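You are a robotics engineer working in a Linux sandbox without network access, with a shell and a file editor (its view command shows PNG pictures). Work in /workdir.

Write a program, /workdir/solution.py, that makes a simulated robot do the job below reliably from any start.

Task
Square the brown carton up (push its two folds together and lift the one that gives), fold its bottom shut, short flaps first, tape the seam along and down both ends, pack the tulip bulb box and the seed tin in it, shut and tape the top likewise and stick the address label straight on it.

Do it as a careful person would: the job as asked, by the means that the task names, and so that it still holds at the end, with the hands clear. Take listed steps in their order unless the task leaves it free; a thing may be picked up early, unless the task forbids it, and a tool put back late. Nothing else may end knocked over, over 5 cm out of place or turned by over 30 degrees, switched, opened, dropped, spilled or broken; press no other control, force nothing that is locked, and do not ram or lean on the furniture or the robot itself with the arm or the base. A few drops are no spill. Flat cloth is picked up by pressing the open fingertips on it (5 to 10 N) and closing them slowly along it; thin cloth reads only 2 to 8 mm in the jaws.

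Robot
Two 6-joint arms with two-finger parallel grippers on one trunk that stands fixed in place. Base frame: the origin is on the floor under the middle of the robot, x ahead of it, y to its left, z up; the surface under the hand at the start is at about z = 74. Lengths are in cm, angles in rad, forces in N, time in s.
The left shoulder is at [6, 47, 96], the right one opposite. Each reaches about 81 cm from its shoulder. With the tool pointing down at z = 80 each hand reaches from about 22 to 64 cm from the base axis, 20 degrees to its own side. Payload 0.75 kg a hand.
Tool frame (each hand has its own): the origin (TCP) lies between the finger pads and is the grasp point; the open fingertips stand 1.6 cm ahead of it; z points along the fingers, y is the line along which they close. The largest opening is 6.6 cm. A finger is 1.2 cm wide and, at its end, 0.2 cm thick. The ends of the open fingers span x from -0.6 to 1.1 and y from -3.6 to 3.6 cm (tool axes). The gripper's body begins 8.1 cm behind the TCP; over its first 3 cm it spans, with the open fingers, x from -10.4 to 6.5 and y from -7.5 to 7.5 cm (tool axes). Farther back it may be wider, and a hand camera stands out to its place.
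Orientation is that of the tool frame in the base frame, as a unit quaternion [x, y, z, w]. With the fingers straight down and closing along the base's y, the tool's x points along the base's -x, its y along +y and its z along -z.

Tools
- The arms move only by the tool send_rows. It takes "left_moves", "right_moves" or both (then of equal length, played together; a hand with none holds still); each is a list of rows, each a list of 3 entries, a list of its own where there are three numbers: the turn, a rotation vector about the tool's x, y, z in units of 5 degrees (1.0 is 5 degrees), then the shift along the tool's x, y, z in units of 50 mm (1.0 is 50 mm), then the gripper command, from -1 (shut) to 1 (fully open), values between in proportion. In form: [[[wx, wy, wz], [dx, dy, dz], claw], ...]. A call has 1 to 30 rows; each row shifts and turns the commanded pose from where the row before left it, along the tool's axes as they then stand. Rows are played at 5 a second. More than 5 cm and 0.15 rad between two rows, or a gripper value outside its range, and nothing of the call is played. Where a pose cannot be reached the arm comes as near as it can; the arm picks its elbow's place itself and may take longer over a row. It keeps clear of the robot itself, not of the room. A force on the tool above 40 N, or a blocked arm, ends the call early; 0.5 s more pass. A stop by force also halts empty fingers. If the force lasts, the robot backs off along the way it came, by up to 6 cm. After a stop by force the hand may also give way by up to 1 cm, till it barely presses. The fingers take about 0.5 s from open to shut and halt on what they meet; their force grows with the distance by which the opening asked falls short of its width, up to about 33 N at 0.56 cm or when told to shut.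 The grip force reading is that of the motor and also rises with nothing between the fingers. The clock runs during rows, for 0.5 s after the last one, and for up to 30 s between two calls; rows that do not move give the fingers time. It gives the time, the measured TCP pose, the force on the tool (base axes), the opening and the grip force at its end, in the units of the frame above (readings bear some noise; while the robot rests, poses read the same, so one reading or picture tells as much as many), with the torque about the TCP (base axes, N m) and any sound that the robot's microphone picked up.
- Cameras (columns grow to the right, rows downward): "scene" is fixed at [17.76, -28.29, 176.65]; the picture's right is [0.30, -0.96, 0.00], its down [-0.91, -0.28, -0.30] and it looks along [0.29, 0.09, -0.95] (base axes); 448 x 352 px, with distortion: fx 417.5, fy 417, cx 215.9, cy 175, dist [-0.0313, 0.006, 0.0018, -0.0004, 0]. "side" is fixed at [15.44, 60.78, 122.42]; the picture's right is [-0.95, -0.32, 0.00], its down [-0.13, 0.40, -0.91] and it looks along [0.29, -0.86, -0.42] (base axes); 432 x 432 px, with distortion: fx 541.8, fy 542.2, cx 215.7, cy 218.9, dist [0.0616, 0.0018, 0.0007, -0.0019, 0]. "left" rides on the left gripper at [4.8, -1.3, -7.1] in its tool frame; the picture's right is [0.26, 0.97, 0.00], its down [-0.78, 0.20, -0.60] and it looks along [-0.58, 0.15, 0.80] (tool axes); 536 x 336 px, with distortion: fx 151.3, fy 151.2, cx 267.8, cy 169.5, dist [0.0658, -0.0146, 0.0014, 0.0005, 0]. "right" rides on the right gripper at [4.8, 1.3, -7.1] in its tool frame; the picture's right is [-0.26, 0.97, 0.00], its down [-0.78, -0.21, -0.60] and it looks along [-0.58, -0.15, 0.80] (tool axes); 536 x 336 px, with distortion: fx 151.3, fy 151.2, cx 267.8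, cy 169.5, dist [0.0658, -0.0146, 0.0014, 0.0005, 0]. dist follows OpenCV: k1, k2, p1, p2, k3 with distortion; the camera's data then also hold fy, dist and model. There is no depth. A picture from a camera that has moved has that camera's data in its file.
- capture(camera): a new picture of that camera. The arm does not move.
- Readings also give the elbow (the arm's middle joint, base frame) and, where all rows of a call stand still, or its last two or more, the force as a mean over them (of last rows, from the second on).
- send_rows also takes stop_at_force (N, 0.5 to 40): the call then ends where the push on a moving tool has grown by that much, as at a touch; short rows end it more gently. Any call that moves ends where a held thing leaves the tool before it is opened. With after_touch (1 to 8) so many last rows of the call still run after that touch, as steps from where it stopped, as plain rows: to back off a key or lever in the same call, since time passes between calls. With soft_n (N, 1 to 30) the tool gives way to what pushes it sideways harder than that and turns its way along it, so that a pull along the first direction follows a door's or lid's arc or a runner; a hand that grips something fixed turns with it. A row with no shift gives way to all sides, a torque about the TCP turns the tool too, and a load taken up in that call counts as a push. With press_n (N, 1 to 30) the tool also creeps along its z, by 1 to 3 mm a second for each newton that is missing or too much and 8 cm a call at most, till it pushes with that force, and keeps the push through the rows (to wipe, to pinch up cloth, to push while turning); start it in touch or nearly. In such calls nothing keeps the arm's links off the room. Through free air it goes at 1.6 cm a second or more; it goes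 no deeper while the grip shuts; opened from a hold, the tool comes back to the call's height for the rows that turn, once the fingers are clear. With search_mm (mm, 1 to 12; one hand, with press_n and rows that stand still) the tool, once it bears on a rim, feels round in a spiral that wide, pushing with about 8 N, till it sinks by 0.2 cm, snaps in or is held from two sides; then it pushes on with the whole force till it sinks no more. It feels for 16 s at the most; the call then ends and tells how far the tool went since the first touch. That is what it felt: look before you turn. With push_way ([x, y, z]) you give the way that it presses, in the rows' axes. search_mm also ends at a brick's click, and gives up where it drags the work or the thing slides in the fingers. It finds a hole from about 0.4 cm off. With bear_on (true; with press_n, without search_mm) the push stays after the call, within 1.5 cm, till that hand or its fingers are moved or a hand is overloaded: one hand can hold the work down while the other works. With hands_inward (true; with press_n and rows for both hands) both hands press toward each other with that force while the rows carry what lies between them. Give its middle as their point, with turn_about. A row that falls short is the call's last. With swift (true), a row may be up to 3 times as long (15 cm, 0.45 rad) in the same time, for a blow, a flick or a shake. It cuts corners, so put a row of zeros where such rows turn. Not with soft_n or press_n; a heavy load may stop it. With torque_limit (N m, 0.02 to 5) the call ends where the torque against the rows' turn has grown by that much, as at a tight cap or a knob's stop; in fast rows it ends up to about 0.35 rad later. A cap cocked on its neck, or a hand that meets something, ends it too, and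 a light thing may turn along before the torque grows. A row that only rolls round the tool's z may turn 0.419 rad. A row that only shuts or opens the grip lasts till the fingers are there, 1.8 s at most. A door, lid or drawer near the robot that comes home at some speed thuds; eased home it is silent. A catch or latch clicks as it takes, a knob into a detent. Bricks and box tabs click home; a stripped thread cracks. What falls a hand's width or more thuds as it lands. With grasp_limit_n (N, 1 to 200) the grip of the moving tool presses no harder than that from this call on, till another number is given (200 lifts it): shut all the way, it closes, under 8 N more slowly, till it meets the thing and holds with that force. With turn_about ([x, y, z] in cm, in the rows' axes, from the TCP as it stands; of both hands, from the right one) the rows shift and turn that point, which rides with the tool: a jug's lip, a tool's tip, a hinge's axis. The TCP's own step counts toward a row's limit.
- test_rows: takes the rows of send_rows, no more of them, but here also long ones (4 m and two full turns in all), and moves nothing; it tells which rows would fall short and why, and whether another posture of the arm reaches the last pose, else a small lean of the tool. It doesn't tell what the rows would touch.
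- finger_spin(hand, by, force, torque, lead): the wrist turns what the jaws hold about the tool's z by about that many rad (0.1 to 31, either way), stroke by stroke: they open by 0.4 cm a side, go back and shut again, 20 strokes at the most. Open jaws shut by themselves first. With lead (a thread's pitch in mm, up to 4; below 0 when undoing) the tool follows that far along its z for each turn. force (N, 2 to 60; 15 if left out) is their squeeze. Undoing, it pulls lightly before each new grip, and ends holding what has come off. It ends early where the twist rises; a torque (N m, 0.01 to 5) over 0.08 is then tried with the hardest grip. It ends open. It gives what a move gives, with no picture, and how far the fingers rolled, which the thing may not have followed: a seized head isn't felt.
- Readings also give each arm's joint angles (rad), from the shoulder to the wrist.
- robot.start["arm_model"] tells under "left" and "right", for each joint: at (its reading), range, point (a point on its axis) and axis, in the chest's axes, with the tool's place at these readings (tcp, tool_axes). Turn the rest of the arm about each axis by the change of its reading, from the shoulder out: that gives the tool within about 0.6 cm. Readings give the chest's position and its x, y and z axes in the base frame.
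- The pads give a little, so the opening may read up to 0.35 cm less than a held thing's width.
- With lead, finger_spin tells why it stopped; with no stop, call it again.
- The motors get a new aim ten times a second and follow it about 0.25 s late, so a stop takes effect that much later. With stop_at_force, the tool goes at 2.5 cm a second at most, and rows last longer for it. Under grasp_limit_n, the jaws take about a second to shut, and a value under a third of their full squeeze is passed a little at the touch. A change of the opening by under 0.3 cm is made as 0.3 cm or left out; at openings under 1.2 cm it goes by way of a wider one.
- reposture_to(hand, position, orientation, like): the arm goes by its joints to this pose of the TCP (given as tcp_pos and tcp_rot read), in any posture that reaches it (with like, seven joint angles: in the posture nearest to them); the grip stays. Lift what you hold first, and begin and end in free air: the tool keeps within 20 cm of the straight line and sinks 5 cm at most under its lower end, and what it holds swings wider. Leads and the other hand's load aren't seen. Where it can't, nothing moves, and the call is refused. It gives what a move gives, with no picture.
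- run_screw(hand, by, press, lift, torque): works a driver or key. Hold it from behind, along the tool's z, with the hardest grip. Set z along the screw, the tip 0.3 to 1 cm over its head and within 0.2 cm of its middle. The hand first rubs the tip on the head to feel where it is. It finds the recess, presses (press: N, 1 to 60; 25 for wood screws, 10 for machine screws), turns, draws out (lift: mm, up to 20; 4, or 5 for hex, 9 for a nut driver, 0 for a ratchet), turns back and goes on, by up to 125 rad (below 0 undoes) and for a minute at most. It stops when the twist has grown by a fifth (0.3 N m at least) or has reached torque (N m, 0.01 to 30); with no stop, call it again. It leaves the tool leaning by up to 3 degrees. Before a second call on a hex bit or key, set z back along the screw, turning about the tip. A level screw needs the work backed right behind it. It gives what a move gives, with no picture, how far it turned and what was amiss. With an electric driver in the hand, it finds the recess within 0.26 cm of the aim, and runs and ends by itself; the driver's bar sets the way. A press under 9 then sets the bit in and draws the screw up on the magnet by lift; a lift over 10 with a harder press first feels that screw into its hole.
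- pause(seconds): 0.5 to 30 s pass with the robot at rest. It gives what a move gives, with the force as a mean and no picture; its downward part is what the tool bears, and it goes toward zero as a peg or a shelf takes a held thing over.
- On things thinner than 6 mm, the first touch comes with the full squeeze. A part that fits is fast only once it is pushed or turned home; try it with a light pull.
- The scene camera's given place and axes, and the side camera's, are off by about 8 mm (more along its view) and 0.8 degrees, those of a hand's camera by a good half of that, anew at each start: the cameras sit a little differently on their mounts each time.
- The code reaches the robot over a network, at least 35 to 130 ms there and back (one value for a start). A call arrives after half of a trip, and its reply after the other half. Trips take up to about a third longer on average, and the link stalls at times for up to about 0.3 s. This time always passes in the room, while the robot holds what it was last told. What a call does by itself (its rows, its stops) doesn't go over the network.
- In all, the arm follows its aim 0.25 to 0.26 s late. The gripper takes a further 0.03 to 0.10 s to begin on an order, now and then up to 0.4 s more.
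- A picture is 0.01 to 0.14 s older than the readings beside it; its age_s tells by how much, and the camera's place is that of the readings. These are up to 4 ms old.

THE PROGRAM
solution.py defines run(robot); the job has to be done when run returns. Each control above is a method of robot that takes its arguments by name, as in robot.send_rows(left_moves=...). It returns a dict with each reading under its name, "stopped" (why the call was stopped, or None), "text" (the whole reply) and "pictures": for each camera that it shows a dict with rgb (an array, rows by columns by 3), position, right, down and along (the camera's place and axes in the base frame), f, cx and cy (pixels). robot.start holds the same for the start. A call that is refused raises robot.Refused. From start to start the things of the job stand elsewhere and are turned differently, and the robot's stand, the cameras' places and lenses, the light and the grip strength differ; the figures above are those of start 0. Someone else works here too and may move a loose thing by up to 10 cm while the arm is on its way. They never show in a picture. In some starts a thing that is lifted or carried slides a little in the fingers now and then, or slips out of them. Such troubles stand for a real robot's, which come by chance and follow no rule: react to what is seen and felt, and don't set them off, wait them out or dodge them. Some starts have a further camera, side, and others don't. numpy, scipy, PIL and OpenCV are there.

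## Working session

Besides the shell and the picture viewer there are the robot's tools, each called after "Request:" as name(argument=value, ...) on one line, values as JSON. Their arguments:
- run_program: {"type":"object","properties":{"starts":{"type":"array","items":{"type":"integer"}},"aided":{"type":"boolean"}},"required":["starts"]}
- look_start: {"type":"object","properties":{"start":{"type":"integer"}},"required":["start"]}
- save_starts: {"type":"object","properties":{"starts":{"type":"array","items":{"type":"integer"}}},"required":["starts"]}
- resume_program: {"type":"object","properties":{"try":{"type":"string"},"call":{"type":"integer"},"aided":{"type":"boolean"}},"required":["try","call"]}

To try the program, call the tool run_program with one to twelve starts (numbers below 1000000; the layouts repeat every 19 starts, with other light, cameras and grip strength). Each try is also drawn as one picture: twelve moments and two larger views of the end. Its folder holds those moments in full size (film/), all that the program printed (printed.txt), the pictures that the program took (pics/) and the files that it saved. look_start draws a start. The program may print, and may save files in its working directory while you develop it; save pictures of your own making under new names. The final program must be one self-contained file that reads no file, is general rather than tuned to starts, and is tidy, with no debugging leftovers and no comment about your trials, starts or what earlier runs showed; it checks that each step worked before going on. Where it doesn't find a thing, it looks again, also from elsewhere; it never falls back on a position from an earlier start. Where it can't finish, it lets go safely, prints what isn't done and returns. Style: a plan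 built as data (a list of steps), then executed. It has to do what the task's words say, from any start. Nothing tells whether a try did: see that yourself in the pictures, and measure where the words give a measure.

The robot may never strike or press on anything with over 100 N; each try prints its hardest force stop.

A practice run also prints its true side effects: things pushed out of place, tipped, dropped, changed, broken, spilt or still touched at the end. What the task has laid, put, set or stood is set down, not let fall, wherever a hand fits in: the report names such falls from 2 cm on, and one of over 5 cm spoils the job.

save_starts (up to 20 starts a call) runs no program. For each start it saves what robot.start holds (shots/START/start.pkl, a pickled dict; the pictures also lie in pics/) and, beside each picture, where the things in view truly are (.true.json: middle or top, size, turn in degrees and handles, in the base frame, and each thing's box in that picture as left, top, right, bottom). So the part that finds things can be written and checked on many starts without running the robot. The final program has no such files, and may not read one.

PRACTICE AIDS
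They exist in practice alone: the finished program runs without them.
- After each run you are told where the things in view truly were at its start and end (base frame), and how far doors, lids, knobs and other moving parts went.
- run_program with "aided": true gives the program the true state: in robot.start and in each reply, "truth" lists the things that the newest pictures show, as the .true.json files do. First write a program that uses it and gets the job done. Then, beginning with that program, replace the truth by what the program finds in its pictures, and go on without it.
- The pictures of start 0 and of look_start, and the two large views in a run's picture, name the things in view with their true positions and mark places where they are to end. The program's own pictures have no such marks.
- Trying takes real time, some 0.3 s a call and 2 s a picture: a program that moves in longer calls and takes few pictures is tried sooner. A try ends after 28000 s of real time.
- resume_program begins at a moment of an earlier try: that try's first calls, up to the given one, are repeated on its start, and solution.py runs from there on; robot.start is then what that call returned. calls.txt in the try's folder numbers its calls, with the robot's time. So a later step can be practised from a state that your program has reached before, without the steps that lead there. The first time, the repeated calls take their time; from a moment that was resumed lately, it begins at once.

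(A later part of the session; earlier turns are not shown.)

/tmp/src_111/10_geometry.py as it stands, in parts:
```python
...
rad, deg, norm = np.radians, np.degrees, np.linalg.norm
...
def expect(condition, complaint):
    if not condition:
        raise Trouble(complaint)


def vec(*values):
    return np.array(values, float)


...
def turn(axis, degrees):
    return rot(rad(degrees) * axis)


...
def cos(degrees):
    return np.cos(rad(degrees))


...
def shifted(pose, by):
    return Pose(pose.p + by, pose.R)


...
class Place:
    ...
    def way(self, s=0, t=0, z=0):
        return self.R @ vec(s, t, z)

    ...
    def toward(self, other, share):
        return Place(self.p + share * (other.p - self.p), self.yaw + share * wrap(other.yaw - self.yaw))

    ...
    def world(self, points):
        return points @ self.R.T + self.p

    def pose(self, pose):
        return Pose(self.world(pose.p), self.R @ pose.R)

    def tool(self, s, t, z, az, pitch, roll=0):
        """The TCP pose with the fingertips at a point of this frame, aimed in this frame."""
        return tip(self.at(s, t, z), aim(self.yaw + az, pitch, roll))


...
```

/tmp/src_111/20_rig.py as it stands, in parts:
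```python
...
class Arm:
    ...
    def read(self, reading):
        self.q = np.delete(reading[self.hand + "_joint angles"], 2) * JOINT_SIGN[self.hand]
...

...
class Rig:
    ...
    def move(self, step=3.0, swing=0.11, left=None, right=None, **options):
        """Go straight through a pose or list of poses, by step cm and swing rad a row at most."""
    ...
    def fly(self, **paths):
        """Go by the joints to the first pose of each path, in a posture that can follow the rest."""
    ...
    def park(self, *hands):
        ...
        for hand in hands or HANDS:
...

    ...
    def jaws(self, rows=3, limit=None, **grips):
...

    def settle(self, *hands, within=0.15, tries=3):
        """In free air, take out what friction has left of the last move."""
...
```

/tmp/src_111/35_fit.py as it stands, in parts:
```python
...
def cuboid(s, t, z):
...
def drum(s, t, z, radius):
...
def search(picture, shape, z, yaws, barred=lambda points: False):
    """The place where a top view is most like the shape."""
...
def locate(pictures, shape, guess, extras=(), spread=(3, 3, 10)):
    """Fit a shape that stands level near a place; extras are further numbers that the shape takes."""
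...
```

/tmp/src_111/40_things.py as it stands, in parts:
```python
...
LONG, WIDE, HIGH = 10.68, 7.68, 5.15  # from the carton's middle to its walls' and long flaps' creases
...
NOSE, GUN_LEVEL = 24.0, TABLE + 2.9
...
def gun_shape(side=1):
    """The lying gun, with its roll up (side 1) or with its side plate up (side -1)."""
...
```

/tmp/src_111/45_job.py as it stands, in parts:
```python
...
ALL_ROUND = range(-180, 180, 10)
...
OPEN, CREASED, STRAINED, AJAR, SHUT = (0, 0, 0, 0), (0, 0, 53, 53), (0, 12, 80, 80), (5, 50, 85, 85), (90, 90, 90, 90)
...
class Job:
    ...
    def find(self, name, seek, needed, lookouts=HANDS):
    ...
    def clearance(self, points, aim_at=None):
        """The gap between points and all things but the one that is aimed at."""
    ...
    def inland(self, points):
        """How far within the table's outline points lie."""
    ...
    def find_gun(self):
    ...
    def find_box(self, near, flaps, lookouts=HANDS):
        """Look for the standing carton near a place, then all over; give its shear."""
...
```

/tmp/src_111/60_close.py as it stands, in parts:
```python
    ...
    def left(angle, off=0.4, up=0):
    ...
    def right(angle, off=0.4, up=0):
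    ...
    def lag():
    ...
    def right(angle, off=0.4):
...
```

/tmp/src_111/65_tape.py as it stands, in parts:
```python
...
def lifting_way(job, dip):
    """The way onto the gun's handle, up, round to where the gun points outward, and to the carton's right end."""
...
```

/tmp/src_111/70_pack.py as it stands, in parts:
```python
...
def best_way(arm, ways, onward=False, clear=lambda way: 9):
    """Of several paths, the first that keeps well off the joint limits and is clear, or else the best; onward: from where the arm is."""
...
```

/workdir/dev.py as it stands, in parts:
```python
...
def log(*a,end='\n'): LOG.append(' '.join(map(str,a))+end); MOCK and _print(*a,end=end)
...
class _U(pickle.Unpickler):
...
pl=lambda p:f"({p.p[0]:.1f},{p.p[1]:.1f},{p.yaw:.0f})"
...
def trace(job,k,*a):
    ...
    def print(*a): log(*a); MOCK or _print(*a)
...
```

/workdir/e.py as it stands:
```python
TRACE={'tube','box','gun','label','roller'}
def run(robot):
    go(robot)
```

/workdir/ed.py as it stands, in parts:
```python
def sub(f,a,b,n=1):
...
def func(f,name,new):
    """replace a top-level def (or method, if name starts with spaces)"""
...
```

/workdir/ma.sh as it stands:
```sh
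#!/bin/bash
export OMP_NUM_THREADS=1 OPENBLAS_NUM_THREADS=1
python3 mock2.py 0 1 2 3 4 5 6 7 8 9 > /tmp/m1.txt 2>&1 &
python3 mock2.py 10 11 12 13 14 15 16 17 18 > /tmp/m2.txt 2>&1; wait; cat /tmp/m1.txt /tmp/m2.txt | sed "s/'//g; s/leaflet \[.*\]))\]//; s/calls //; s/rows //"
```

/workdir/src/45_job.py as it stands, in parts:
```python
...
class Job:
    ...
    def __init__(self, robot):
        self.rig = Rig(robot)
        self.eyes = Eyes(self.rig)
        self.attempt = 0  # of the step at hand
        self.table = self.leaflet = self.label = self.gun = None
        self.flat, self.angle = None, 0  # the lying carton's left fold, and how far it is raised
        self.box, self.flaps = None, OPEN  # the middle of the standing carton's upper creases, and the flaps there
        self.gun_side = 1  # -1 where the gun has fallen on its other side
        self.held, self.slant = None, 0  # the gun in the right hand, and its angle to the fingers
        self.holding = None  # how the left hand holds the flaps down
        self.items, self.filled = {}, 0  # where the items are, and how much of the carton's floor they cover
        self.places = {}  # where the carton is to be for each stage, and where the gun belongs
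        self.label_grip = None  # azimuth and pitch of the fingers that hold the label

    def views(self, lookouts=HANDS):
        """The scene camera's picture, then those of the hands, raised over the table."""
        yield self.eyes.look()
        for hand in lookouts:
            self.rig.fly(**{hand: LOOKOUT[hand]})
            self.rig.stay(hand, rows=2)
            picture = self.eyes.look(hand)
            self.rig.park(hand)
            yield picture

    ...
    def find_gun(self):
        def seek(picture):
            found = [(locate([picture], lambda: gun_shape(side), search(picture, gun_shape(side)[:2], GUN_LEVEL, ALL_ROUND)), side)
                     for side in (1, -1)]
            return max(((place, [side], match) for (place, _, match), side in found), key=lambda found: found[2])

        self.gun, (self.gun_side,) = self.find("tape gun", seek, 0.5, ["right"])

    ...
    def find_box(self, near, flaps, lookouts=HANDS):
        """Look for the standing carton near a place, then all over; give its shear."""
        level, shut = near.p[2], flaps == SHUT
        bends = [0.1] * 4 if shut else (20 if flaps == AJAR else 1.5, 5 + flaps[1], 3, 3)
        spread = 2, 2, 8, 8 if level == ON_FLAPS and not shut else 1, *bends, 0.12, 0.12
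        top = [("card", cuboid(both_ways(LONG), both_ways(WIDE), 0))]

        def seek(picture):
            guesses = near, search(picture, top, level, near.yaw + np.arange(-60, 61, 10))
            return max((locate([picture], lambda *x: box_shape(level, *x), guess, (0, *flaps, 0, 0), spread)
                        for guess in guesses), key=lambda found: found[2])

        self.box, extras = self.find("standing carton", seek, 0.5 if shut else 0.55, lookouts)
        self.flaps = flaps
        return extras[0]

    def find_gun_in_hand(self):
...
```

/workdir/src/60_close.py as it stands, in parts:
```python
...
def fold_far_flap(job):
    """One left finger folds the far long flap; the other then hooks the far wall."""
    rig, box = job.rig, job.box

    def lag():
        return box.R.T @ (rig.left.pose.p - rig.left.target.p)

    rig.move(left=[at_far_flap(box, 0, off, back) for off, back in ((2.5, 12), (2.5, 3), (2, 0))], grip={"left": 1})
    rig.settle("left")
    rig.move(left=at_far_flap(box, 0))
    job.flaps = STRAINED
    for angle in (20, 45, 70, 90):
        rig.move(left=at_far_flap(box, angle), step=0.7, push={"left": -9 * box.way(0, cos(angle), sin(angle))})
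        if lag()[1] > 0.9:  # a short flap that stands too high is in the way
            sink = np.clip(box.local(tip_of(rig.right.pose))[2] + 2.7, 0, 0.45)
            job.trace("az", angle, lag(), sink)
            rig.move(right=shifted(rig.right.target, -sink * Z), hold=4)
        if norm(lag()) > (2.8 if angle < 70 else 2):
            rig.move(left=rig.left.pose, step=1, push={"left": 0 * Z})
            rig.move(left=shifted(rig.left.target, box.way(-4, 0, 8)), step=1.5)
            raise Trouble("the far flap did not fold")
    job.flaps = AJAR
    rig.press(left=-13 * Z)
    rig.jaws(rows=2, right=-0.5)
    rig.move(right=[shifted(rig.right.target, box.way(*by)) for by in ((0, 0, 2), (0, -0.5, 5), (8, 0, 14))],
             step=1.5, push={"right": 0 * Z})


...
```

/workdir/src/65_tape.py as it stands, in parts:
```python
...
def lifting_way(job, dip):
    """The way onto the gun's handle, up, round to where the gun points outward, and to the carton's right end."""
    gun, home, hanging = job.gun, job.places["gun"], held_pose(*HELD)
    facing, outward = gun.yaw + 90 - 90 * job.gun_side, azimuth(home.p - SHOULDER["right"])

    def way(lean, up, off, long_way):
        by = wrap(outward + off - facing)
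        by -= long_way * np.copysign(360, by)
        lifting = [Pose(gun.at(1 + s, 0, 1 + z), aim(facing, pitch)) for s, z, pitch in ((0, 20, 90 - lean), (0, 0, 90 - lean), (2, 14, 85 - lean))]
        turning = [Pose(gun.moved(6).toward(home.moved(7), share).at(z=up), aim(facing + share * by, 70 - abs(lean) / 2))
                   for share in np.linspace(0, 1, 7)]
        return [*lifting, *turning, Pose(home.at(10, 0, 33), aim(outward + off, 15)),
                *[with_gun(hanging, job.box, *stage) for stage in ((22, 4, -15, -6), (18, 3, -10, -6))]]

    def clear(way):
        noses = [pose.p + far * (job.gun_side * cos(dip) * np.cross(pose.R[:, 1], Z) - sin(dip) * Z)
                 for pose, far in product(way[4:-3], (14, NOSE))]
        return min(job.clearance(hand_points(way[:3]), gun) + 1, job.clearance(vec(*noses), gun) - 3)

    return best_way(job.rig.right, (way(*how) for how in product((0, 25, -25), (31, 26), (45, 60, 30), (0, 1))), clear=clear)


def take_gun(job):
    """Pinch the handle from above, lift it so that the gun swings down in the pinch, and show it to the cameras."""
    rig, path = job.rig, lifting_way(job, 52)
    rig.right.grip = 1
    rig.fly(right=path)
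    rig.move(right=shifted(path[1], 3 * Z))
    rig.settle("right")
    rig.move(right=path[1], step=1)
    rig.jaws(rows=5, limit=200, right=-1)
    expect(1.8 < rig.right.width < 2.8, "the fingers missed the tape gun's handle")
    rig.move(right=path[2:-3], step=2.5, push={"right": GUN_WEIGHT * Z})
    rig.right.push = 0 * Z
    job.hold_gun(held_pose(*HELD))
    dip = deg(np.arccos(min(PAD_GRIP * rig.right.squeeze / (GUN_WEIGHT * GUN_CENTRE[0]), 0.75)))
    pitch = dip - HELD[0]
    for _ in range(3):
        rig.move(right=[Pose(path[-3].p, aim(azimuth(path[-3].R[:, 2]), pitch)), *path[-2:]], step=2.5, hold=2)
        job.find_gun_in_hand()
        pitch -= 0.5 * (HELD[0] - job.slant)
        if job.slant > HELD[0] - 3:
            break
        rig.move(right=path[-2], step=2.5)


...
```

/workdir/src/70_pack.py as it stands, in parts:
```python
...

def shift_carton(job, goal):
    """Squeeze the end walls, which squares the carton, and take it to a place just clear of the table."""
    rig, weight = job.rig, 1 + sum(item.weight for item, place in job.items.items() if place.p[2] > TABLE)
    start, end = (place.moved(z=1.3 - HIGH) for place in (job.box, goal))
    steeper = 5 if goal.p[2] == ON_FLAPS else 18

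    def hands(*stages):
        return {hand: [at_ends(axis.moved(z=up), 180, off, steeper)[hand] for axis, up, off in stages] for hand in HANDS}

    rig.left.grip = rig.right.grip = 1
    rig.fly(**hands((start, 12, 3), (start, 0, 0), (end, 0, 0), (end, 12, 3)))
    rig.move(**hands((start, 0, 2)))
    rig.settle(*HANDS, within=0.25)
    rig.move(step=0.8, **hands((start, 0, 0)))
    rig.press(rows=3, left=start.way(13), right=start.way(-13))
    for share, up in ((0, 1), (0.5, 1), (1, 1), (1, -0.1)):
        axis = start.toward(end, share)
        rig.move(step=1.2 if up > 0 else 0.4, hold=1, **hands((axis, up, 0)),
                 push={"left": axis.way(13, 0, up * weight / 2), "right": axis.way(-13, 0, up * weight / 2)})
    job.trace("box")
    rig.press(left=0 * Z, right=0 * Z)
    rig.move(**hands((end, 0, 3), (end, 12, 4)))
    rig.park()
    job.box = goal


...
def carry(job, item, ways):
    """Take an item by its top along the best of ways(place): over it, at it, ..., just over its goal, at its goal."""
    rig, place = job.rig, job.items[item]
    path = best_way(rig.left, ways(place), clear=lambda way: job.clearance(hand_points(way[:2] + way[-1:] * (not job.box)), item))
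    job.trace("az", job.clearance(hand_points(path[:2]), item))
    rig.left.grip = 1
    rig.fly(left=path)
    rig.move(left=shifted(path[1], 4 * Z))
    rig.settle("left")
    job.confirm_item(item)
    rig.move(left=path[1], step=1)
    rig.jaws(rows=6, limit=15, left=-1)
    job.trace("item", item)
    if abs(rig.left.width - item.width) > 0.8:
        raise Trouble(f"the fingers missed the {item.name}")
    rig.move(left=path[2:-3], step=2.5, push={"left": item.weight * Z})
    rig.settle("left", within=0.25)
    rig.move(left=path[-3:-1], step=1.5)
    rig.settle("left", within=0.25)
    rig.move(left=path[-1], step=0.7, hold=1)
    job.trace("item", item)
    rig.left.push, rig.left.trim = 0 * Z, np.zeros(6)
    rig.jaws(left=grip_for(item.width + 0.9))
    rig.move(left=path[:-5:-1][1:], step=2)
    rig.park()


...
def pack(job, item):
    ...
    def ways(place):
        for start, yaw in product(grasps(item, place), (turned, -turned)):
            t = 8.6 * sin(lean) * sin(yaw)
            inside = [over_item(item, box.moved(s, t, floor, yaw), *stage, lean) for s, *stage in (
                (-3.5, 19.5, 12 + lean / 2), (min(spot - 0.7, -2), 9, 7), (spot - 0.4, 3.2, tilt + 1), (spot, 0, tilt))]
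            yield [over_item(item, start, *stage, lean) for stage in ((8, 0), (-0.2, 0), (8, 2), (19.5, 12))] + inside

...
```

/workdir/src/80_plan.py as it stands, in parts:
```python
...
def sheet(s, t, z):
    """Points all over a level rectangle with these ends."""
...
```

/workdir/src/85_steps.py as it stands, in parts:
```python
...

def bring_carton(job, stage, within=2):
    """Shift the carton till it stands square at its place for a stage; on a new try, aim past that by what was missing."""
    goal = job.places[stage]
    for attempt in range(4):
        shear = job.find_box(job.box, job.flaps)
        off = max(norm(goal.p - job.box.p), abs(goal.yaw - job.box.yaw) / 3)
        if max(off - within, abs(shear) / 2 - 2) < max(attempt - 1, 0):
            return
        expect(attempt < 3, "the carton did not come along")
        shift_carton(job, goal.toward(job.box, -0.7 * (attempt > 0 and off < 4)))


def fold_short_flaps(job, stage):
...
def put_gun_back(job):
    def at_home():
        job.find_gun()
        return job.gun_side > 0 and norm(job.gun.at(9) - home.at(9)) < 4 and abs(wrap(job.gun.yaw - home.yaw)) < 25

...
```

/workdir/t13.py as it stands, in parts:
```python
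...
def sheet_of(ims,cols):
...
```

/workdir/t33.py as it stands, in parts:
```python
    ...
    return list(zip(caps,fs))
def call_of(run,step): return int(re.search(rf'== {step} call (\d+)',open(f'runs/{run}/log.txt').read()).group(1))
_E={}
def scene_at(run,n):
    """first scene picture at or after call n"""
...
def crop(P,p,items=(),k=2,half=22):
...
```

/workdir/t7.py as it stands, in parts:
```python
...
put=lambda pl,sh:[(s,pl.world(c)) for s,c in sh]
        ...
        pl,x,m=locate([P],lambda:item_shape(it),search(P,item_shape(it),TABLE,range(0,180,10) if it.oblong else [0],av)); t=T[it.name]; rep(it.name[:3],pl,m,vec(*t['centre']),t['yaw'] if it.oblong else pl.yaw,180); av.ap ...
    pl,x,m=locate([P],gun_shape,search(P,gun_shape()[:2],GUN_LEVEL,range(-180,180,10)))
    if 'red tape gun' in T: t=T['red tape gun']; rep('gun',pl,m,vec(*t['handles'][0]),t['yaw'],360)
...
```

```bash
cd /workdir && python3 - <<'E'
from ed import *
sub('70','''def shift_carton(job, goal):
    """Squeeze the end walls, which squares the carton, and take it to a place just clear of the table."""''','''def tow_carton(job, goal):
    """Take the carton along by its near flap; till its bottom is taped, a squeeze would fold it up."""
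    rig, start = job.rig, job.box
    stages = (0, 10), (0, 2), (0, 2.8), (0.5, 2.8), (1, 2.8), (1, 1.9), (1, 10)
    path = best_way(rig.right, ([start.toward(goal, share).tool(0, -WIDE, z, 90, pitch, roll) for share, z in stages]
                                for pitch, roll in product((88, 75), (-90, 90))))
    rig.right.grip = 0.4
    rig.fly(right=path)
    rig.settle("right")
    rig.move(right=path[1], step=1.5)
    rig.jaws(rows=6, limit=200, right=-1)
    rig.move(right=path[2:-1], step=1, swing=0.05, hold=1)
    job.trace("box")
    rig.jaws(right=0)
    rig.move(right=path[-1])
    rig.park()
    job.box = goal


def shift_carton(job, goal):
    """Squeeze the end walls and take the carton to a place, just clear of the table."""''')
func('85','bring_carton','''def bring_carton(job, stage, within=2):
    """Shift the carton till it stands at its place for a stage; on a new try, aim past that by what was missing."""
    goal = job.places[stage]
    shift = tow_carton if stage == "bottom" and job.flaps != SHUT else shift_carton
    for attempt in range(4):
        job.find_box(job.box, job.flaps)
        off = max(norm(goal.p - job.box.p), abs(goal.yaw - job.box.yaw) / 3)
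        if off < within + max(attempt - 1, 0):
            return
        expect(attempt < 3, "the carton did not come along")
        shift(job, goal.toward(job.box, -0.7 * (attempt > 0 and off < 4)))
''')
sub('45','''        """Look for the standing carton near a place, then all over; give its shear."""''','''        """Look for the standing carton near a place, then all over."""''')
sub('45','''        self.box, extras = self.find("standing carton", seek, 0.5 if shut else 0.55, lookouts)
        self.flaps = flaps
        return extras[0]
''','''        self.box, _ = self.find("standing carton", seek, 0.5 if shut else 0.55, lookouts)
        self.flaps = flaps
''')
sub('60','if norm(lag()) > (2.8 if angle < 70 else 2):','if norm(lag()) > (2.8 if angle < 70 else 2) or lag()[2] < -1:')
sub('45','''        for hand in lookouts:
            self.rig.fly''','''        for hand in lookouts:
            self.rig.arms[hand].grip = 1
            self.rig.fly''')
# tin
sub('70','(spot - 0.4, 3.2, tilt + 1)','(spot, 3.2, tilt)')
sub('70','''    rig.move(left=path[-3:-1], step=1.5)
    rig.settle("left", within=0.25)
    rig.move(left=path[-1], step=0.7, hold=1)
    job.trace("item", item)
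''','''    rig.move(left=path[-3], step=1.5)
    for by in ((0, 0), (0.7, 0), (0.3, 0.8), (0.3, -0.8), (-0.7, 0)):  # a little aside where it comes to bear too high
        above, down = (shifted(pose, job.places["packing"].way(*by)) for pose in path[-2:])
        rig.move(left=above, step=1.5)
        rig.settle("left", within=0.25)
        rig.move(left=down, step=0.7, hold=1)
        job.trace("item", item)
        if rig.left.pose.p[2] < down.p[2] + 1:
            break
''')
# gun on edge
func('40','gun_shape','''def gun_shape(roll=0):
    """The gun, rolled about its handle: on its side plate (0), on its other side (180), or on edge."""
    rise, height = {90: (6, -1), -90: (22, 0.5)}.get(roll, (0, 0))
    plate = vec((5, -1.4, -2.8), (24.1, -3.9, -2.8), (24.2, -3, -2.8), (16, 4.3, -2.8), (5, 4.3, -2.8))
    face = {0: [("red", drum(12.4, 2.5, 2.5, 3.8))], 180: [("pale", plate)]}.get(roll, [])
    parts = [("red", cuboid((-6, 5.5 + cos(roll) / 2), (-1.2, 1.2), (-1.7, 1.7))), *face, ("card", drum(12.4, 2.5, (-2.4, 2.4), 5.5))]
    parts += [("pale", np.vstack([plate, plate + 0.3 * Z]))] * (not face)
    return [(shade, corners @ (turn(Y, -rise) @ turn(X, roll)).T + height * Z) for shade, corners in parts]
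''')
sub('45','''        self.gun_side = 1  # -1 where the gun has fallen on its other side''','''        self.gun_roll = 0  # other than 0 where the gun has fallen''')
sub('45','''            found = [(locate([picture], lambda: gun_shape(side), search(picture, gun_shape(side)[:2], GUN_LEVEL, ALL_ROUND)), side)
                     for side in (1, -1)]
            return max(((place, [side], match) for (place, _, match), side in found), key=lambda found: found[2])

        self.gun, (self.gun_side,) = self''','''            found = [(locate([picture], lambda: gun_shape(roll), search(picture, gun_shape(roll)[:2], GUN_LEVEL, ALL_ROUND)), roll)
                     for roll in ((0, 180, 90, -90) if self.gun else (0,))]
            return max(((place, [roll], match) for (place, _, match), roll in found), key=lambda found: found[2])

        self.gun, (self.gun_roll,) = self''')
sub('65','gun.yaw + 90 - 90 * job.gun_side','gun.yaw + job.gun_roll')
sub('65','(job.gun_side * cos(dip)','(cos(job.gun_roll) * cos(dip)')
sub('85','job.gun_side > 0 and','job.gun_roll == 0 and')
E
cat > t44.py <<'E'
from t33 import *
def test(run,n):
    P=scene_at(run,n); P.covered=True; out=[]
    for roll in (0,180,90,-90):
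        p,_,m=locate([P],lambda:gun_shape(roll),search(P,gun_shape(roll)[:2],GUN_LEVEL,ALL_ROUND)); out.append((m,roll,p))
    print(run,n,[f"{r}:{pl(p)} {m:.2f}" for m,r,p in out]); return P,out
P,out=test('111_start48',697)
sheet_of([crop(P,vec(38,-47,77),[put(p,gun_shape(r))],k=3,half=18) for m,r,p in out],4)
for run in sorted(glob.glob('runs/111_*')+glob.glob('runs/107_start39')):
    run=run[5:]
    for n in re.findall(r'see tape gun.*#(\d+)',open(f'runs/{run}/log.txt').read())[1:4 if run[-2:] in('47','39') else 2]: test(run,int(n))
E
head -5 t7.py; python3 t44.py
```

```text
from lay3 import *
from PIL import Image,ImageDraw
import time
def draw(P,items,k=2):
    im=Image.fromarray(P.rgb).resize((P.rgb.shape[1]*k,P.rgb.shape[0]*k),Image.BICUBIC); d=ImageDraw.Draw(im)
111_start48 697 ['0:(28.4,-45.5,-19) 0.22', '180:(28.3,-45.4,-15) 0.23', '90:(28.4,-45.9,-14) 0.48', '-90:(28.1,-45.7,-16) 0.55']
107_start39 307 ['0:(39.7,-63.1,8) 0.73', '180:(40.1,-63.3,12) 0.15', '90:(40.6,-63.3,29) 0.33', '-90:(39.8,-62.5,25) 0.36']
107_start39 405 ['0:(23.1,-33.3,-55) 0.84', '180:(21.3,-30.7,125) 0.20', '90:(23.0,-33.3,-43) 0.22', '-90:(23.2,-32.4,-50) 0.25']
107_start39 436 ['0:(39.1,-62.7,7) 0.72', '180:(40.2,-62.5,8) 0.17', '90:(40.1,-63.1,29) 0.34', '-90:(39.2,-62.2,24) 0.35']
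111_start20 310 ['0:(40.1,-63.8,10) 0.72', '180:(39.9,-64.0,-170) 0.14', '90:(40.4,-64.0,21) 0.20', '-90:(41.0,-62.8,21) 0.24']
111_start43 287 ['0:(34.1,-59.6,12) 0.81', '180:(33.8,-59.2,-171) 0.17', '90:(34.3,-59.9,23) 0.21', '-90:(34.9,-58.5,20) 0.29']
111_start45 270 ['0:(28.5,-53.1,18) 0.77', '180:(28.7,-53.4,-156) 0.18', '90:(30.2,-53.0,40) 0.28', '-90:(29.2,-52.3,35) 0.33']
111_start47 256 ['0:(39.0,-58.2,6) 0.69', '180:(40.4,-58.1,15) 0.14', '90:(39.3,-58.6,22) 0.25', '-90:(38.8,-58.6,22) 0.22']
111_start47 270 ['0:(38.2,-62.8,14) 0.74', '180:(38.0,-62.3,34) 0.38', '90:(38.6,-63.2,32) 0.28', '-90:(38.0,-62.9,36) 0.26']
111_start47 389 ['0:(39.5,-58.7,8) 0.72', '180:(39.3,-58.6,10) 0.13', '90:(39.8,-58.8,23) 0.23', '-90:(39.3,-58.8,22) 0.25']
111_start48 313 ['0:(32.0,-53.0,10) 0.76', '180:(33.0,-52.9,13) 0.19', '90:(32.3,-53.2,25) 0.22', '-90:(32.2,-53.2,23) 0.23']
111_start49 364 ['0:(30.9,-68.4,10) 0.74', '180:(31.9,-68.1,11) 0.17', '90:(31.6,-68.6,25) 0.29', '-90:(31.1,-67.7,20) 0.34']
111_start53 549 ['0:(35.9,-49.6,-6) 0.72', '180:(35.8,-50.0,177) 0.17', '90:(36.2,-50.0,13) 0.32', '-90:(35.7,-49.0,10) 0.26']
111_start54 322 ['0:(40.2,-57.9,8) 0.73', '180:(38.9,-58.6,-169) 0.12', '90:(41.3,-58.1,31) 0.29', '-90:(40.5,-57.3,26) 0.36']
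```

View /workdir/v/a.png

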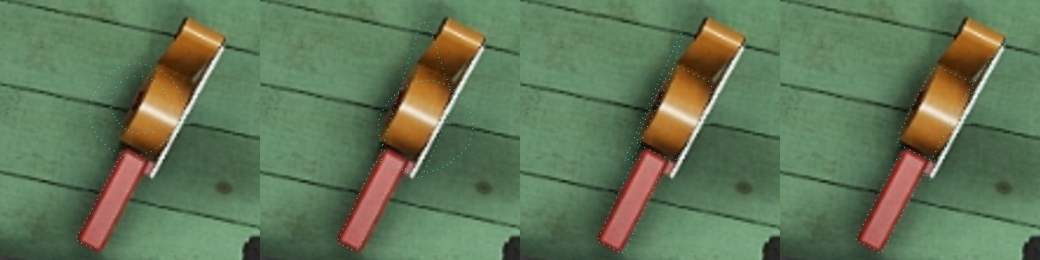

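```bash
cd /workdir && python3 - <<'E'
from ed import *
func('40','gun_shape','''def gun_shape(roll=0):
    """The gun, rolled about its handle: on its side plate (0), on edge (90) or on its other side (180)."""
    plate = vec((5, -1.4, -2.8), (24.1, -3.9, -2.8), (24.2, -3, -2.8), (16, 4.3, -2.8), (5, 4.3, -2.8))
    faces = {0: [("red", drum(12.4, 2.5, 2.5, 3.8))], 90: [], 180: [("pale", plate)]}
    parts = [("red", cuboid((-6, 5.5 + cos(roll) / 2), (-1.2, 1.2), (-1.7, 1.7))), *faces[roll],
             ("card", drum(12.4, 2.5, (-2.4, 2.4), 5.5))]
    return [(shade, corners @ turn(X, -roll)) for shade, corners in parts]
''')
sub('45','((0, 180, 90, -90) if self.gun else (0,))','((0, 90, 180) if self.gun else (0,))')
sub('65','''def take_gun(job):
    """Pinch the handle from above, lift it so that the gun swings down in the pinch, and show it to the cameras."""
    rig, path = job.rig, lifting_way(job, 52)
''','''def topple_gun(job):
    """Ease a gun that stands on edge over, to the side with more room."""
    def room(side):
        points = gun.world(sheet((-5, NOSE), (3 * side, 14 * side), 0))
        return min(job.clearance(points, gun), job.inland(points).min() + 3)

    rig, gun = job.rig, job.gun
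    side = max((1, -1), key=room)
    path = best_way(rig.right, ([gun.tool(12.4, side * t, z, az, pitch) for t, z in ((-6, 16), (-6, 6), (5, 6), (5, 16))]
                                for az, pitch in product((0, 180), (90, 70))))
    rig.right.grip = -1
    rig.fly(right=path)
    rig.move(right=path[1:], step=1.2)
    rig.park("right")


def take_gun(job):
    """Pinch the handle from above, lift it so that the gun swings down in the pinch, and show it to the cameras."""
    if job.gun_roll == 90:
        topple_gun(job)
        job.find_gun()
        expect(job.gun_roll != 90, "the tape gun stands on edge")
    rig, path = job.rig, lifting_way(job, 52)
''')
E
sed -i 's/(0,180,90,-90)/(0,90,180)/' t44.py; python3 t44.py | cut -c1-130 | head -8; python3 mk.py e.py; ./ma.sh
```

```text
111_start48 697 ['0:(28.4,-45.5,-19) 0.22', '90:(28.2,-45.7,-15) 0.75', '180:(28.3,-45.4,-15) 0.23']
107_start39 307 ['0:(39.7,-63.1,8) 0.73', '90:(39.9,-62.9,25) 0.49', '180:(40.1,-63.3,12) 0.15']
107_start39 405 ['0:(23.1,-33.3,-55) 0.84', '90:(23.4,-33.0,-55) 0.32', '180:(21.3,-30.7,125) 0.20']
107_start39 436 ['0:(39.1,-62.7,7) 0.72', '90:(39.4,-62.5,25) 0.47', '180:(40.2,-62.5,8) 0.17']
111_start20 310 ['0:(40.1,-63.8,10) 0.72', '90:(41.3,-63.3,21) 0.28', '180:(39.9,-64.0,-170) 0.14']
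111_start43 287 ['0:(34.1,-59.6,12) 0.81', '90:(34.2,-59.6,22) 0.39', '180:(33.8,-59.2,-171) 0.17']
111_start45 270 ['0:(28.5,-53.1,18) 0.77', '90:(29.2,-52.6,35) 0.39', '180:(28.7,-53.4,-156) 0.18']
111_start47 256 ['0:(39.0,-58.2,6) 0.69', '90:(39.0,-58.3,19) 0.35', '180:(40.4,-58.1,15) 0.14']
0 428 3125 16s {25.take_label l box: -0.1}
1 428 3143 16s {25.take_label l box: 0.3}
2 430 2982 16s {25.take_label l box: 0.4}
3 430 3052 16s {7.stand_carton r stand: 0.5}
4 415 2960 16s {7.stand_carton r stand: 0.5, 14.go r gun: 0.4}
5 446 3152 16s {7.stand_carton r stand: 0.5}
6 430 3022 16s {7.stand_carton r stand: 0.3}
7 430 3064 17s {}
8 430 3030 16s {7.stand_carton r stand: 0.5}
9 416 2992 16s {7.stand_carton r stand: 0.7}
10 431 3069 17s {}
11 432 3113 17s {2.carry l feeder: -0.1, 5.rise l room1: 0.0, 5.crack_carton l room1: 0.0, 14.go l stand: 0.7}
12 429 3016 16s {}
13 441 3037 16s {6.overbend_carton l feeder: 0.1, 10.shift_hold l room1: 0.01, 10.shift_hold l room2: 0.01, 12.shift_hold l room2: 0.01, 12.shift_hold l room1: 0.01, 17.shift_carton l stand: 0.7, 19.fold_far_flap l room2: 0.01, 19.fold_far_flap l feeder: 0.3, 20.fold_near_flap l feeder: 0.3, 20.shift_hold l feeder: 0.3, 20.shift_hold l room1: 0.01, 22.shift_hold l room1: 0.01, 22.tape_seam l room1: 0.01}
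14 430 3088 16s {7.stand_carton r stand: 0.3}
15 428 3113 16s {}
16 399 2997 16s {6.overbend_carton l room1: 0.01, 14.go l stand: 0.6, 14.turn_over l stand: 0.6}
17 430 2970 17s {6.overbend_carton l feeder: 0.1, 14.go l feeder: -0.1, 14.turn_over l feeder: 0.0, 25.take_label l stand: -0.7}
18 432 3127 16s {7.stand_carton r stand: 0.5}
```

```bash
cd /workdir && python3 - <<'E'
from ed import *
sub('45','(place, [roll], match) for','(place, [roll], match - 0.1 * (roll == 90)) for')
E
python3 mk.py e.py 4; cat > ev.py <<'E'
# ev.py RUN [starts...] : end views cropped
import sys,glob
from PIL import Image,ImageDraw
ds=[f'runs/{sys.argv[1]}_start{n}' for n in sys.argv[2:]] or sorted(glob.glob(f'runs/{sys.argv[1]}_*'))
print(sorted(glob.glob(ds[0]+'/film/*')),Image.open(ds[0]+'/film.png').size)
E
python3 ev.py 111 20
```

```text
4 calls 415 rows 2960 16s {'7.stand_carton r stand': 0.5, '14.go r gun': 0.4}
['runs/111_start20/film/00_0s.png', 'runs/111_start20/film/01_108s.png', 'runs/111_start20/film/02_242s.png', 'runs/111_start20/film/03_369s.png', 'runs/111_start20/film/04_501s.png', 'runs/111_start20/film/05_649s.png', 'runs/111_start20/film/06_790s.png', 'runs/111_start20/film/07_868s.png', 'runs/111_start20/film/08_984s.png', 'runs/111_start20/film/09_1056s.png', 'runs/111_start20/film/10_1105s.png', 'runs/111_start20/film/11_1129s.png'] (1280, 1000)
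```

Request:
run_program(starts=[32,36,50,52,58,59,60,61,62,63,64,65], aided=true)

```text
start 32: the program ran to its end; ended at 661 s after 451 calls; force stops 0; side effects: none; picture: runs/115_start32/film.png
truly, at the start (base frame, cm): brown carton middle [30.0, -22.0, 74.2], turned -90.0 degrees; tulip bulb box middle [24.3, -0.1, 77.5], turned -107.0 degrees; brown carton inside top [25.5, -22.0, 81.8], turned -90.0 degrees; seed tin middle [35.9, 10.0, 77.7], turned -171.0 degrees; address label middle [44.0, 1.5, 81.5], turned -90.0 degrees; label feeder middle [46.6, 1.5, 77.7], turned -90.0 degrees; brown carton left top flap middle [38.5, -19.0, 74.8], turned to 0.0 degrees (shut 90.0, open 0.0); brown carton left wall middle [30.0, -19.0, 74.8], turned to 2.0 degrees (shut 90.0, open 0.0); brown carton back top flap middle [38.9, -37.0, 75.1], turned to 0.0 degrees (shut 90.0, open 0.0); brown carton back wall middle [30.0, -37.0, 75.1], turned to 178.0 degrees (shut 90.0, open 0.0); brown carton right top flap middle [38.5, -40.0, 74.4], turned to -0.0 degrees (shut 90.0, open 0.0); brown carton front top flap middle [38.9, -22.0, 74.2], turned to 0.0 degrees (shut 90.0, open 0.0); brown carton right wall middle [30.0, -40.0, 74.4], turned to 2.0 degrees (shut 90.0, open 0.0); brown carton left bottom flap middle [21.5, -19.0, 74.8], turned to 0.0 degrees (shut 90.0, open 0.0); brown carton back bottom flap middle [21.1, -37.0, 75.1], turned to 0.0 degrees (shut 90.0, open 0.0); brown carton front bottom flap middle [21.1, -22.0, 74.2], turned to 0.0 degrees (shut 90.0, open 0.0)
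truly, at the end (base frame, cm): brown carton middle [22.4, -17.1, 86.6], turned -74.0 degrees; tulip bulb box middle [45.8, 17.9, 77.5], turned -106.0 degrees; brown carton inside top [29.8, -14.9, 91.1], turned -74.0 degrees; seed tin middle [38.4, 25.7, 77.7], turned -172.0 degrees; address label middle [44.0, 1.5, 81.5], turned -90.0 degrees; red tape gun middle [33.4, -59.9, 76.9], turned 10.0 degrees; brown carton right wall middle [32.8, -25.3, 86.6], turned to 88.7 degrees (shut 90.0, open 0.0); brown carton right bottom flap middle [31.8, -21.6, 91.3], turned to 90.0 degrees (shut 90.0, open 0.0)
truly, parts that move: brown carton left top flap turns from 90 (shut) to 0 (open) degrees: 0 at the start, 0 to 1.4 on the way, 1.2 at the end; brown carton left wall turns from 90 (shut) to 0 (open) degrees: 2 at the start, 2 to 135 on the way, 88.7 at the end; brown carton back top flap turns from 90 (shut) to 0 (open) degrees: 0 at the start, -0.4 to 4.2 on the way, 0.5 at the end; brown carton back wall turns from 90 (shut) to 0 (open) degrees: 178 at the start, 45 to 178 on the way, 91.3 at the end; brown carton right top flap turns from 90 (shut) to 0 (open) degrees: -0 at the start, -0 to -0 on the way, -0 at the end; brown carton front top flap turns from 90 (shut) to 0 (open) degrees: 0 at the start, 0 to 3.7 on the way, 1.7 at the end; brown carton right wall turns from 90 (shut) to 0 (open) degrees: 2 at the start, 2 to 135 on the way, 88.7 at the end; brown carton left bottom flap turns from 90 (shut) to 0 (open) degrees: 0 at the start, 0 to 96.2 on the way, 90 at the end
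Trouble with 'slide the flat carton to where there is room': the flat carton did not come along
Trouble with 'turn the carton over': the left hand fell short
Trouble with 'turn the carton over': the left hand fell short
GAVE UP at 14

start 36: the program ran to its end; ended at 979 s after 635 calls; force stops 0; side effects: none; picture: runs/115_start36/film.png
truly, at the start (base frame, cm): brown carton middle [30.2, -12.2, 74.2], turned -66.0 degrees; tulip bulb box middle [31.0, 6.0, 77.5], turned 15.0 degrees; brown carton inside top [26.1, -14.0, 81.8], turned -66.0 degrees; seed tin middle [22.3, 15.3, 77.7], turned -105.0 degrees; address label middle [36.1, 19.0, 81.5], turned -54.0 degrees; label feeder middle [38.2, 20.5, 77.7], turned -54.0 degrees; brown carton back top flap middle [44.4, -22.3, 75.1], turned to 0.0 degrees (shut 90.0, open 0.0); brown carton back wall middle [36.2, -25.9, 75.1], turned to 178.0 degrees (shut 90.0, open 0.0); brown carton front top flap middle [38.3, -8.6, 74.2], turned to 0.0 degrees (shut 90.0, open 0.0); brown carton right top flap middle [45.2, -25.2, 74.4], turned to -0.0 degrees (shut 90.0, open 0.0); brown carton right wall middle [37.5, -28.7, 74.4], turned to 2.0 degrees (shut 90.0, open 0.0); brown carton left top flap middle [36.7, -6.0, 74.8], turned to 0.0 degrees (shut 90.0, open 0.0); brown carton left wall middle [28.9, -9.5, 74.8], turned to 2.0 degrees (shut 90.0, open 0.0); brown carton back bottom flap middle [28.1, -29.5, 75.1], turned to 0.0 degrees (shut 90.0, open 0.0); brown carton right bottom flap middle [29.7, -32.1, 74.4], turned to -0.0 degrees (shut 90.0, open 0.0); brown carton front bottom flap middle [22.0, -15.8, 74.2], turned to 0.0 degrees (shut 90.0, open 0.0)
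truly, at the end (base frame, cm): brown carton middle [40.8, -9.4, 79.2], turned -66.0 degrees; tulip bulb box middle [33.6, -12.2, 78.0], turned 18.0 degrees; brown carton inside top [33.8, -12.4, 74.8], turned -66.0 degrees; seed tin middle [32.7, -6.2, 78.5], turned 10.0 degrees; address label middle [36.1, 19.0, 81.5], turned -54.0 degrees; red tape gun middle [37.6, -53.5, 76.9], turned 15.0 degrees; label feeder middle [38.2, 20.5, 77.7], turned -54.0 degrees
truly, parts that move: brown carton back top flap turns from 90 (shut) to 0 (open) degrees: 0 at the start, -0.1 to 7.1 on the way, 1.2 at the end; brown carton back wall turns from 90 (shut) to 0 (open) degrees: 178 at the start, 45 to 178 on the way, 90 at the end; brown carton front top flap turns from 90 (shut) to 0 (open) degrees: 0 at the start, -0.8 to 6.6 on the way, 0.9 at the end; brown carton right top flap turns from 90 (shut) to 0 (open) degrees: -0 at the start, -0 to -0 on the way, 0 at the end; brown carton right wall turns from 90 (shut) to 0 (open) degrees: 2 at the start, 2 to 135 on the way, 90 at the end; brown carton left top flap turns from 90 (shut) to 0 (open) degrees: 0 at the start, -5.1 to 0 on the way, -1.4 at the end; brown carton left wall turns from 90 (shut) to 0 (open) degrees: 2 at the start, 2 to 135 on the way, 90 at the end; brown carton back bottom flap turns from 90 (shut) to 0 (open) degrees: 0 at the start, -8.8 to 90.4 on the way, 90.1 at the end
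Trouble with 'slide the flat carton to where there is room': the flat carton did not come along
Trouble with 'fold the bottom's far long flap': the far flap did not fold
Trouble with 'take the tape gun': stopped in row 7 (right hand): the held thing left the tool; the commanded pose is now the measured one
Trouble with 'pack the seed tin': stopped in row 7 (left hand): the held thing left the tool; the commanded pose is now the measured one
Trouble with 'slide the carton to where both arms reach it': the standing carton is not to be seen
Trouble with 'slide the carton to where both arms reach it': the standing carton is not to be seen
GAVE UP at 17

start 50: the program ran to its end; ended at 1121 s after 759 calls; force stops 0; side effects: none; picture: runs/115_start50/film.png
truly, at the start (base frame, cm): brown carton middle [45.9, -5.9, 74.2], turned -100.0 degrees; tulip bulb box middle [26.7, 6.6, 77.5], turned -68.0 degrees; brown carton inside top [41.6, -5.1, 81.8], turned -100.0 degrees; seed tin middle [24.9, 21.4, 77.7], turned -17.0 degrees; address label middle [45.7, 14.2, 81.5], turned -67.0 degrees; label feeder middle [48.0, 15.3, 77.7], turned -67.0 degrees; brown carton front bottom flap middle [37.2, -4.4, 74.2], turned to 0.0 degrees (shut 90.0, open 0.0); brown carton left bottom flap middle [38.1, -1.5, 74.8], turned to 0.0 degrees (shut 90.0, open 0.0); brown carton back bottom flap middle [34.6, -19.2, 75.1], turned to 0.0 degrees (shut 90.0, open 0.0); brown carton right bottom flap middle [34.5, -22.2, 74.4], turned to -0.0 degrees (shut 90.0, open 0.0); brown carton left wall middle [46.5, -2.9, 74.8], turned to 2.0 degrees (shut 90.0, open 0.0); brown carton back wall middle [43.4, -20.7, 75.1], turned to 178.0 degrees (shut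 90.0, open 0.0); brown carton right wall middle [42.9, -23.7, 74.4], turned to 2.0 degrees (shut 90.0, open 0.0); brown carton left top flap middle [54.8, -4.4, 74.8], turned to 0.0 degrees (shut 90.0, open 0.0); brown carton front top flap middle [54.7, -7.4, 74.2], turned to 0.0 degrees (shut 90.0, open 0.0); brown carton back top flap middle [52.1, -22.2, 75.1], turned to 0.0 degrees (shut 90.0, open 0.0)
truly, at the end (base frame, cm): brown carton middle [43.3, -8.1, 79.2], turned -68.0 degrees; tulip bulb box middle [36.4, -10.9, 77.8], turned 22.0 degrees; brown carton inside top [36.2, -11.0, 74.8], turned -68.0 degrees; seed tin middle [35.5, -5.2, 78.5], turned 59.0 degrees; address label middle [40.0, -9.8, 84.5], turned -159.0 degrees; red tape gun middle [42.3, -58.6, 76.9], turned 17.0 degrees
truly, parts that move: brown carton front bottom flap turns from 90 (shut) to 0 (open) degrees: 0 at the start, 0 to 90.3 on the way, 90 at the end; brown carton left bottom flap turns from 90 (shut) to 0 (open) degrees: 0 at the start, 0 to 93.8 on the way, 89.7 at the end; brown carton back bottom flap turns from 90 (shut) to 0 (open) degrees: 0 at the start, -11.6 to 90.4 on the way, 90 at the end; brown carton right bottom flap turns from 90 (shut) to 0 (open) degrees: -0 at the start, -0 to 129.3 on the way, 89.7 at the end; brown carton left wall turns from 90 (shut) to 0 (open) degrees: 2 at the start, 2 to 135 on the way, 88.2 at the end; brown carton back wall turns from 90 (shut) to 0 (open) degrees: 178 at the start, 45 to 178 on the way, 91.8 at the end; brown carton right wall turns from 90 (shut) to 0 (open) degrees: 2 at the start, 2 to 135 on the way, 88.2 at the end; brown carton left top flap turns from 90 (shut) to 0 (open) degrees: 0 at the start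, -3 to 99.1 on the way, 90 at the end
Trouble with 'put the tape gun back': stopped in row 7 (right hand): the held thing left the tool; the commanded pose is now the measured one
Trouble with 'pack the tulip bulb box': the fingers missed the tulip bulb box

start 52: the program ran to its end; ended at 1057 s after 700 calls; force stops 0; side effects: none; picture: runs/115_start52/film.png
truly, at the start (base frame, cm): brown carton middle [37.4, -27.1, 74.2], turned -61.0 degrees; tulip bulb box middle [37.4, -5.8, 77.5], turned 174.0 degrees; brown carton inside top [33.5, -29.3, 81.8], turned -61.0 degrees; seed tin middle [35.1, 8.0, 77.7], turned -84.0 degrees; address label middle [53.0, -3.2, 81.5], turned -120.0 degrees; label feeder middle [55.2, -4.5, 77.7], turned -120.0 degrees; brown carton left top flap middle [43.4, -20.4, 74.8], turned to 0.0 degrees (shut 90.0, open 0.0); brown carton left wall middle [35.9, -24.5, 74.8], turned to 2.0 degrees (shut 90.0, open 0.0); brown carton left bottom flap middle [28.5, -28.6, 74.8], turned to 0.0 degrees (shut 90.0, open 0.0); brown carton back wall middle [44.6, -40.3, 75.1], turned to 178.0 degrees (shut 90.0, open 0.0); brown carton front bottom flap middle [29.6, -31.4, 74.2], turned to 0.0 degrees (shut 90.0, open 0.0); brown carton back bottom flap middle [36.8, -44.5, 75.1], turned to 0.0 degrees (shut 90.0, open 0.0); brown carton right wall middle [46.0, -42.9, 74.4], turned to 2.0 degrees (shut 90.0, open 0.0); brown carton right bottom flap middle [38.6, -47.0, 74.4], turned to -0.0 degrees (shut 90.0, open 0.0); brown carton front top flap middle [45.2, -22.9, 74.2], turned to 0.0 degrees (shut 90.0, open 0.0); brown carton back top flap middle [52.4, -36.0, 75.1], turned to 0.0 degrees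 (shut 90.0, open 0.0)
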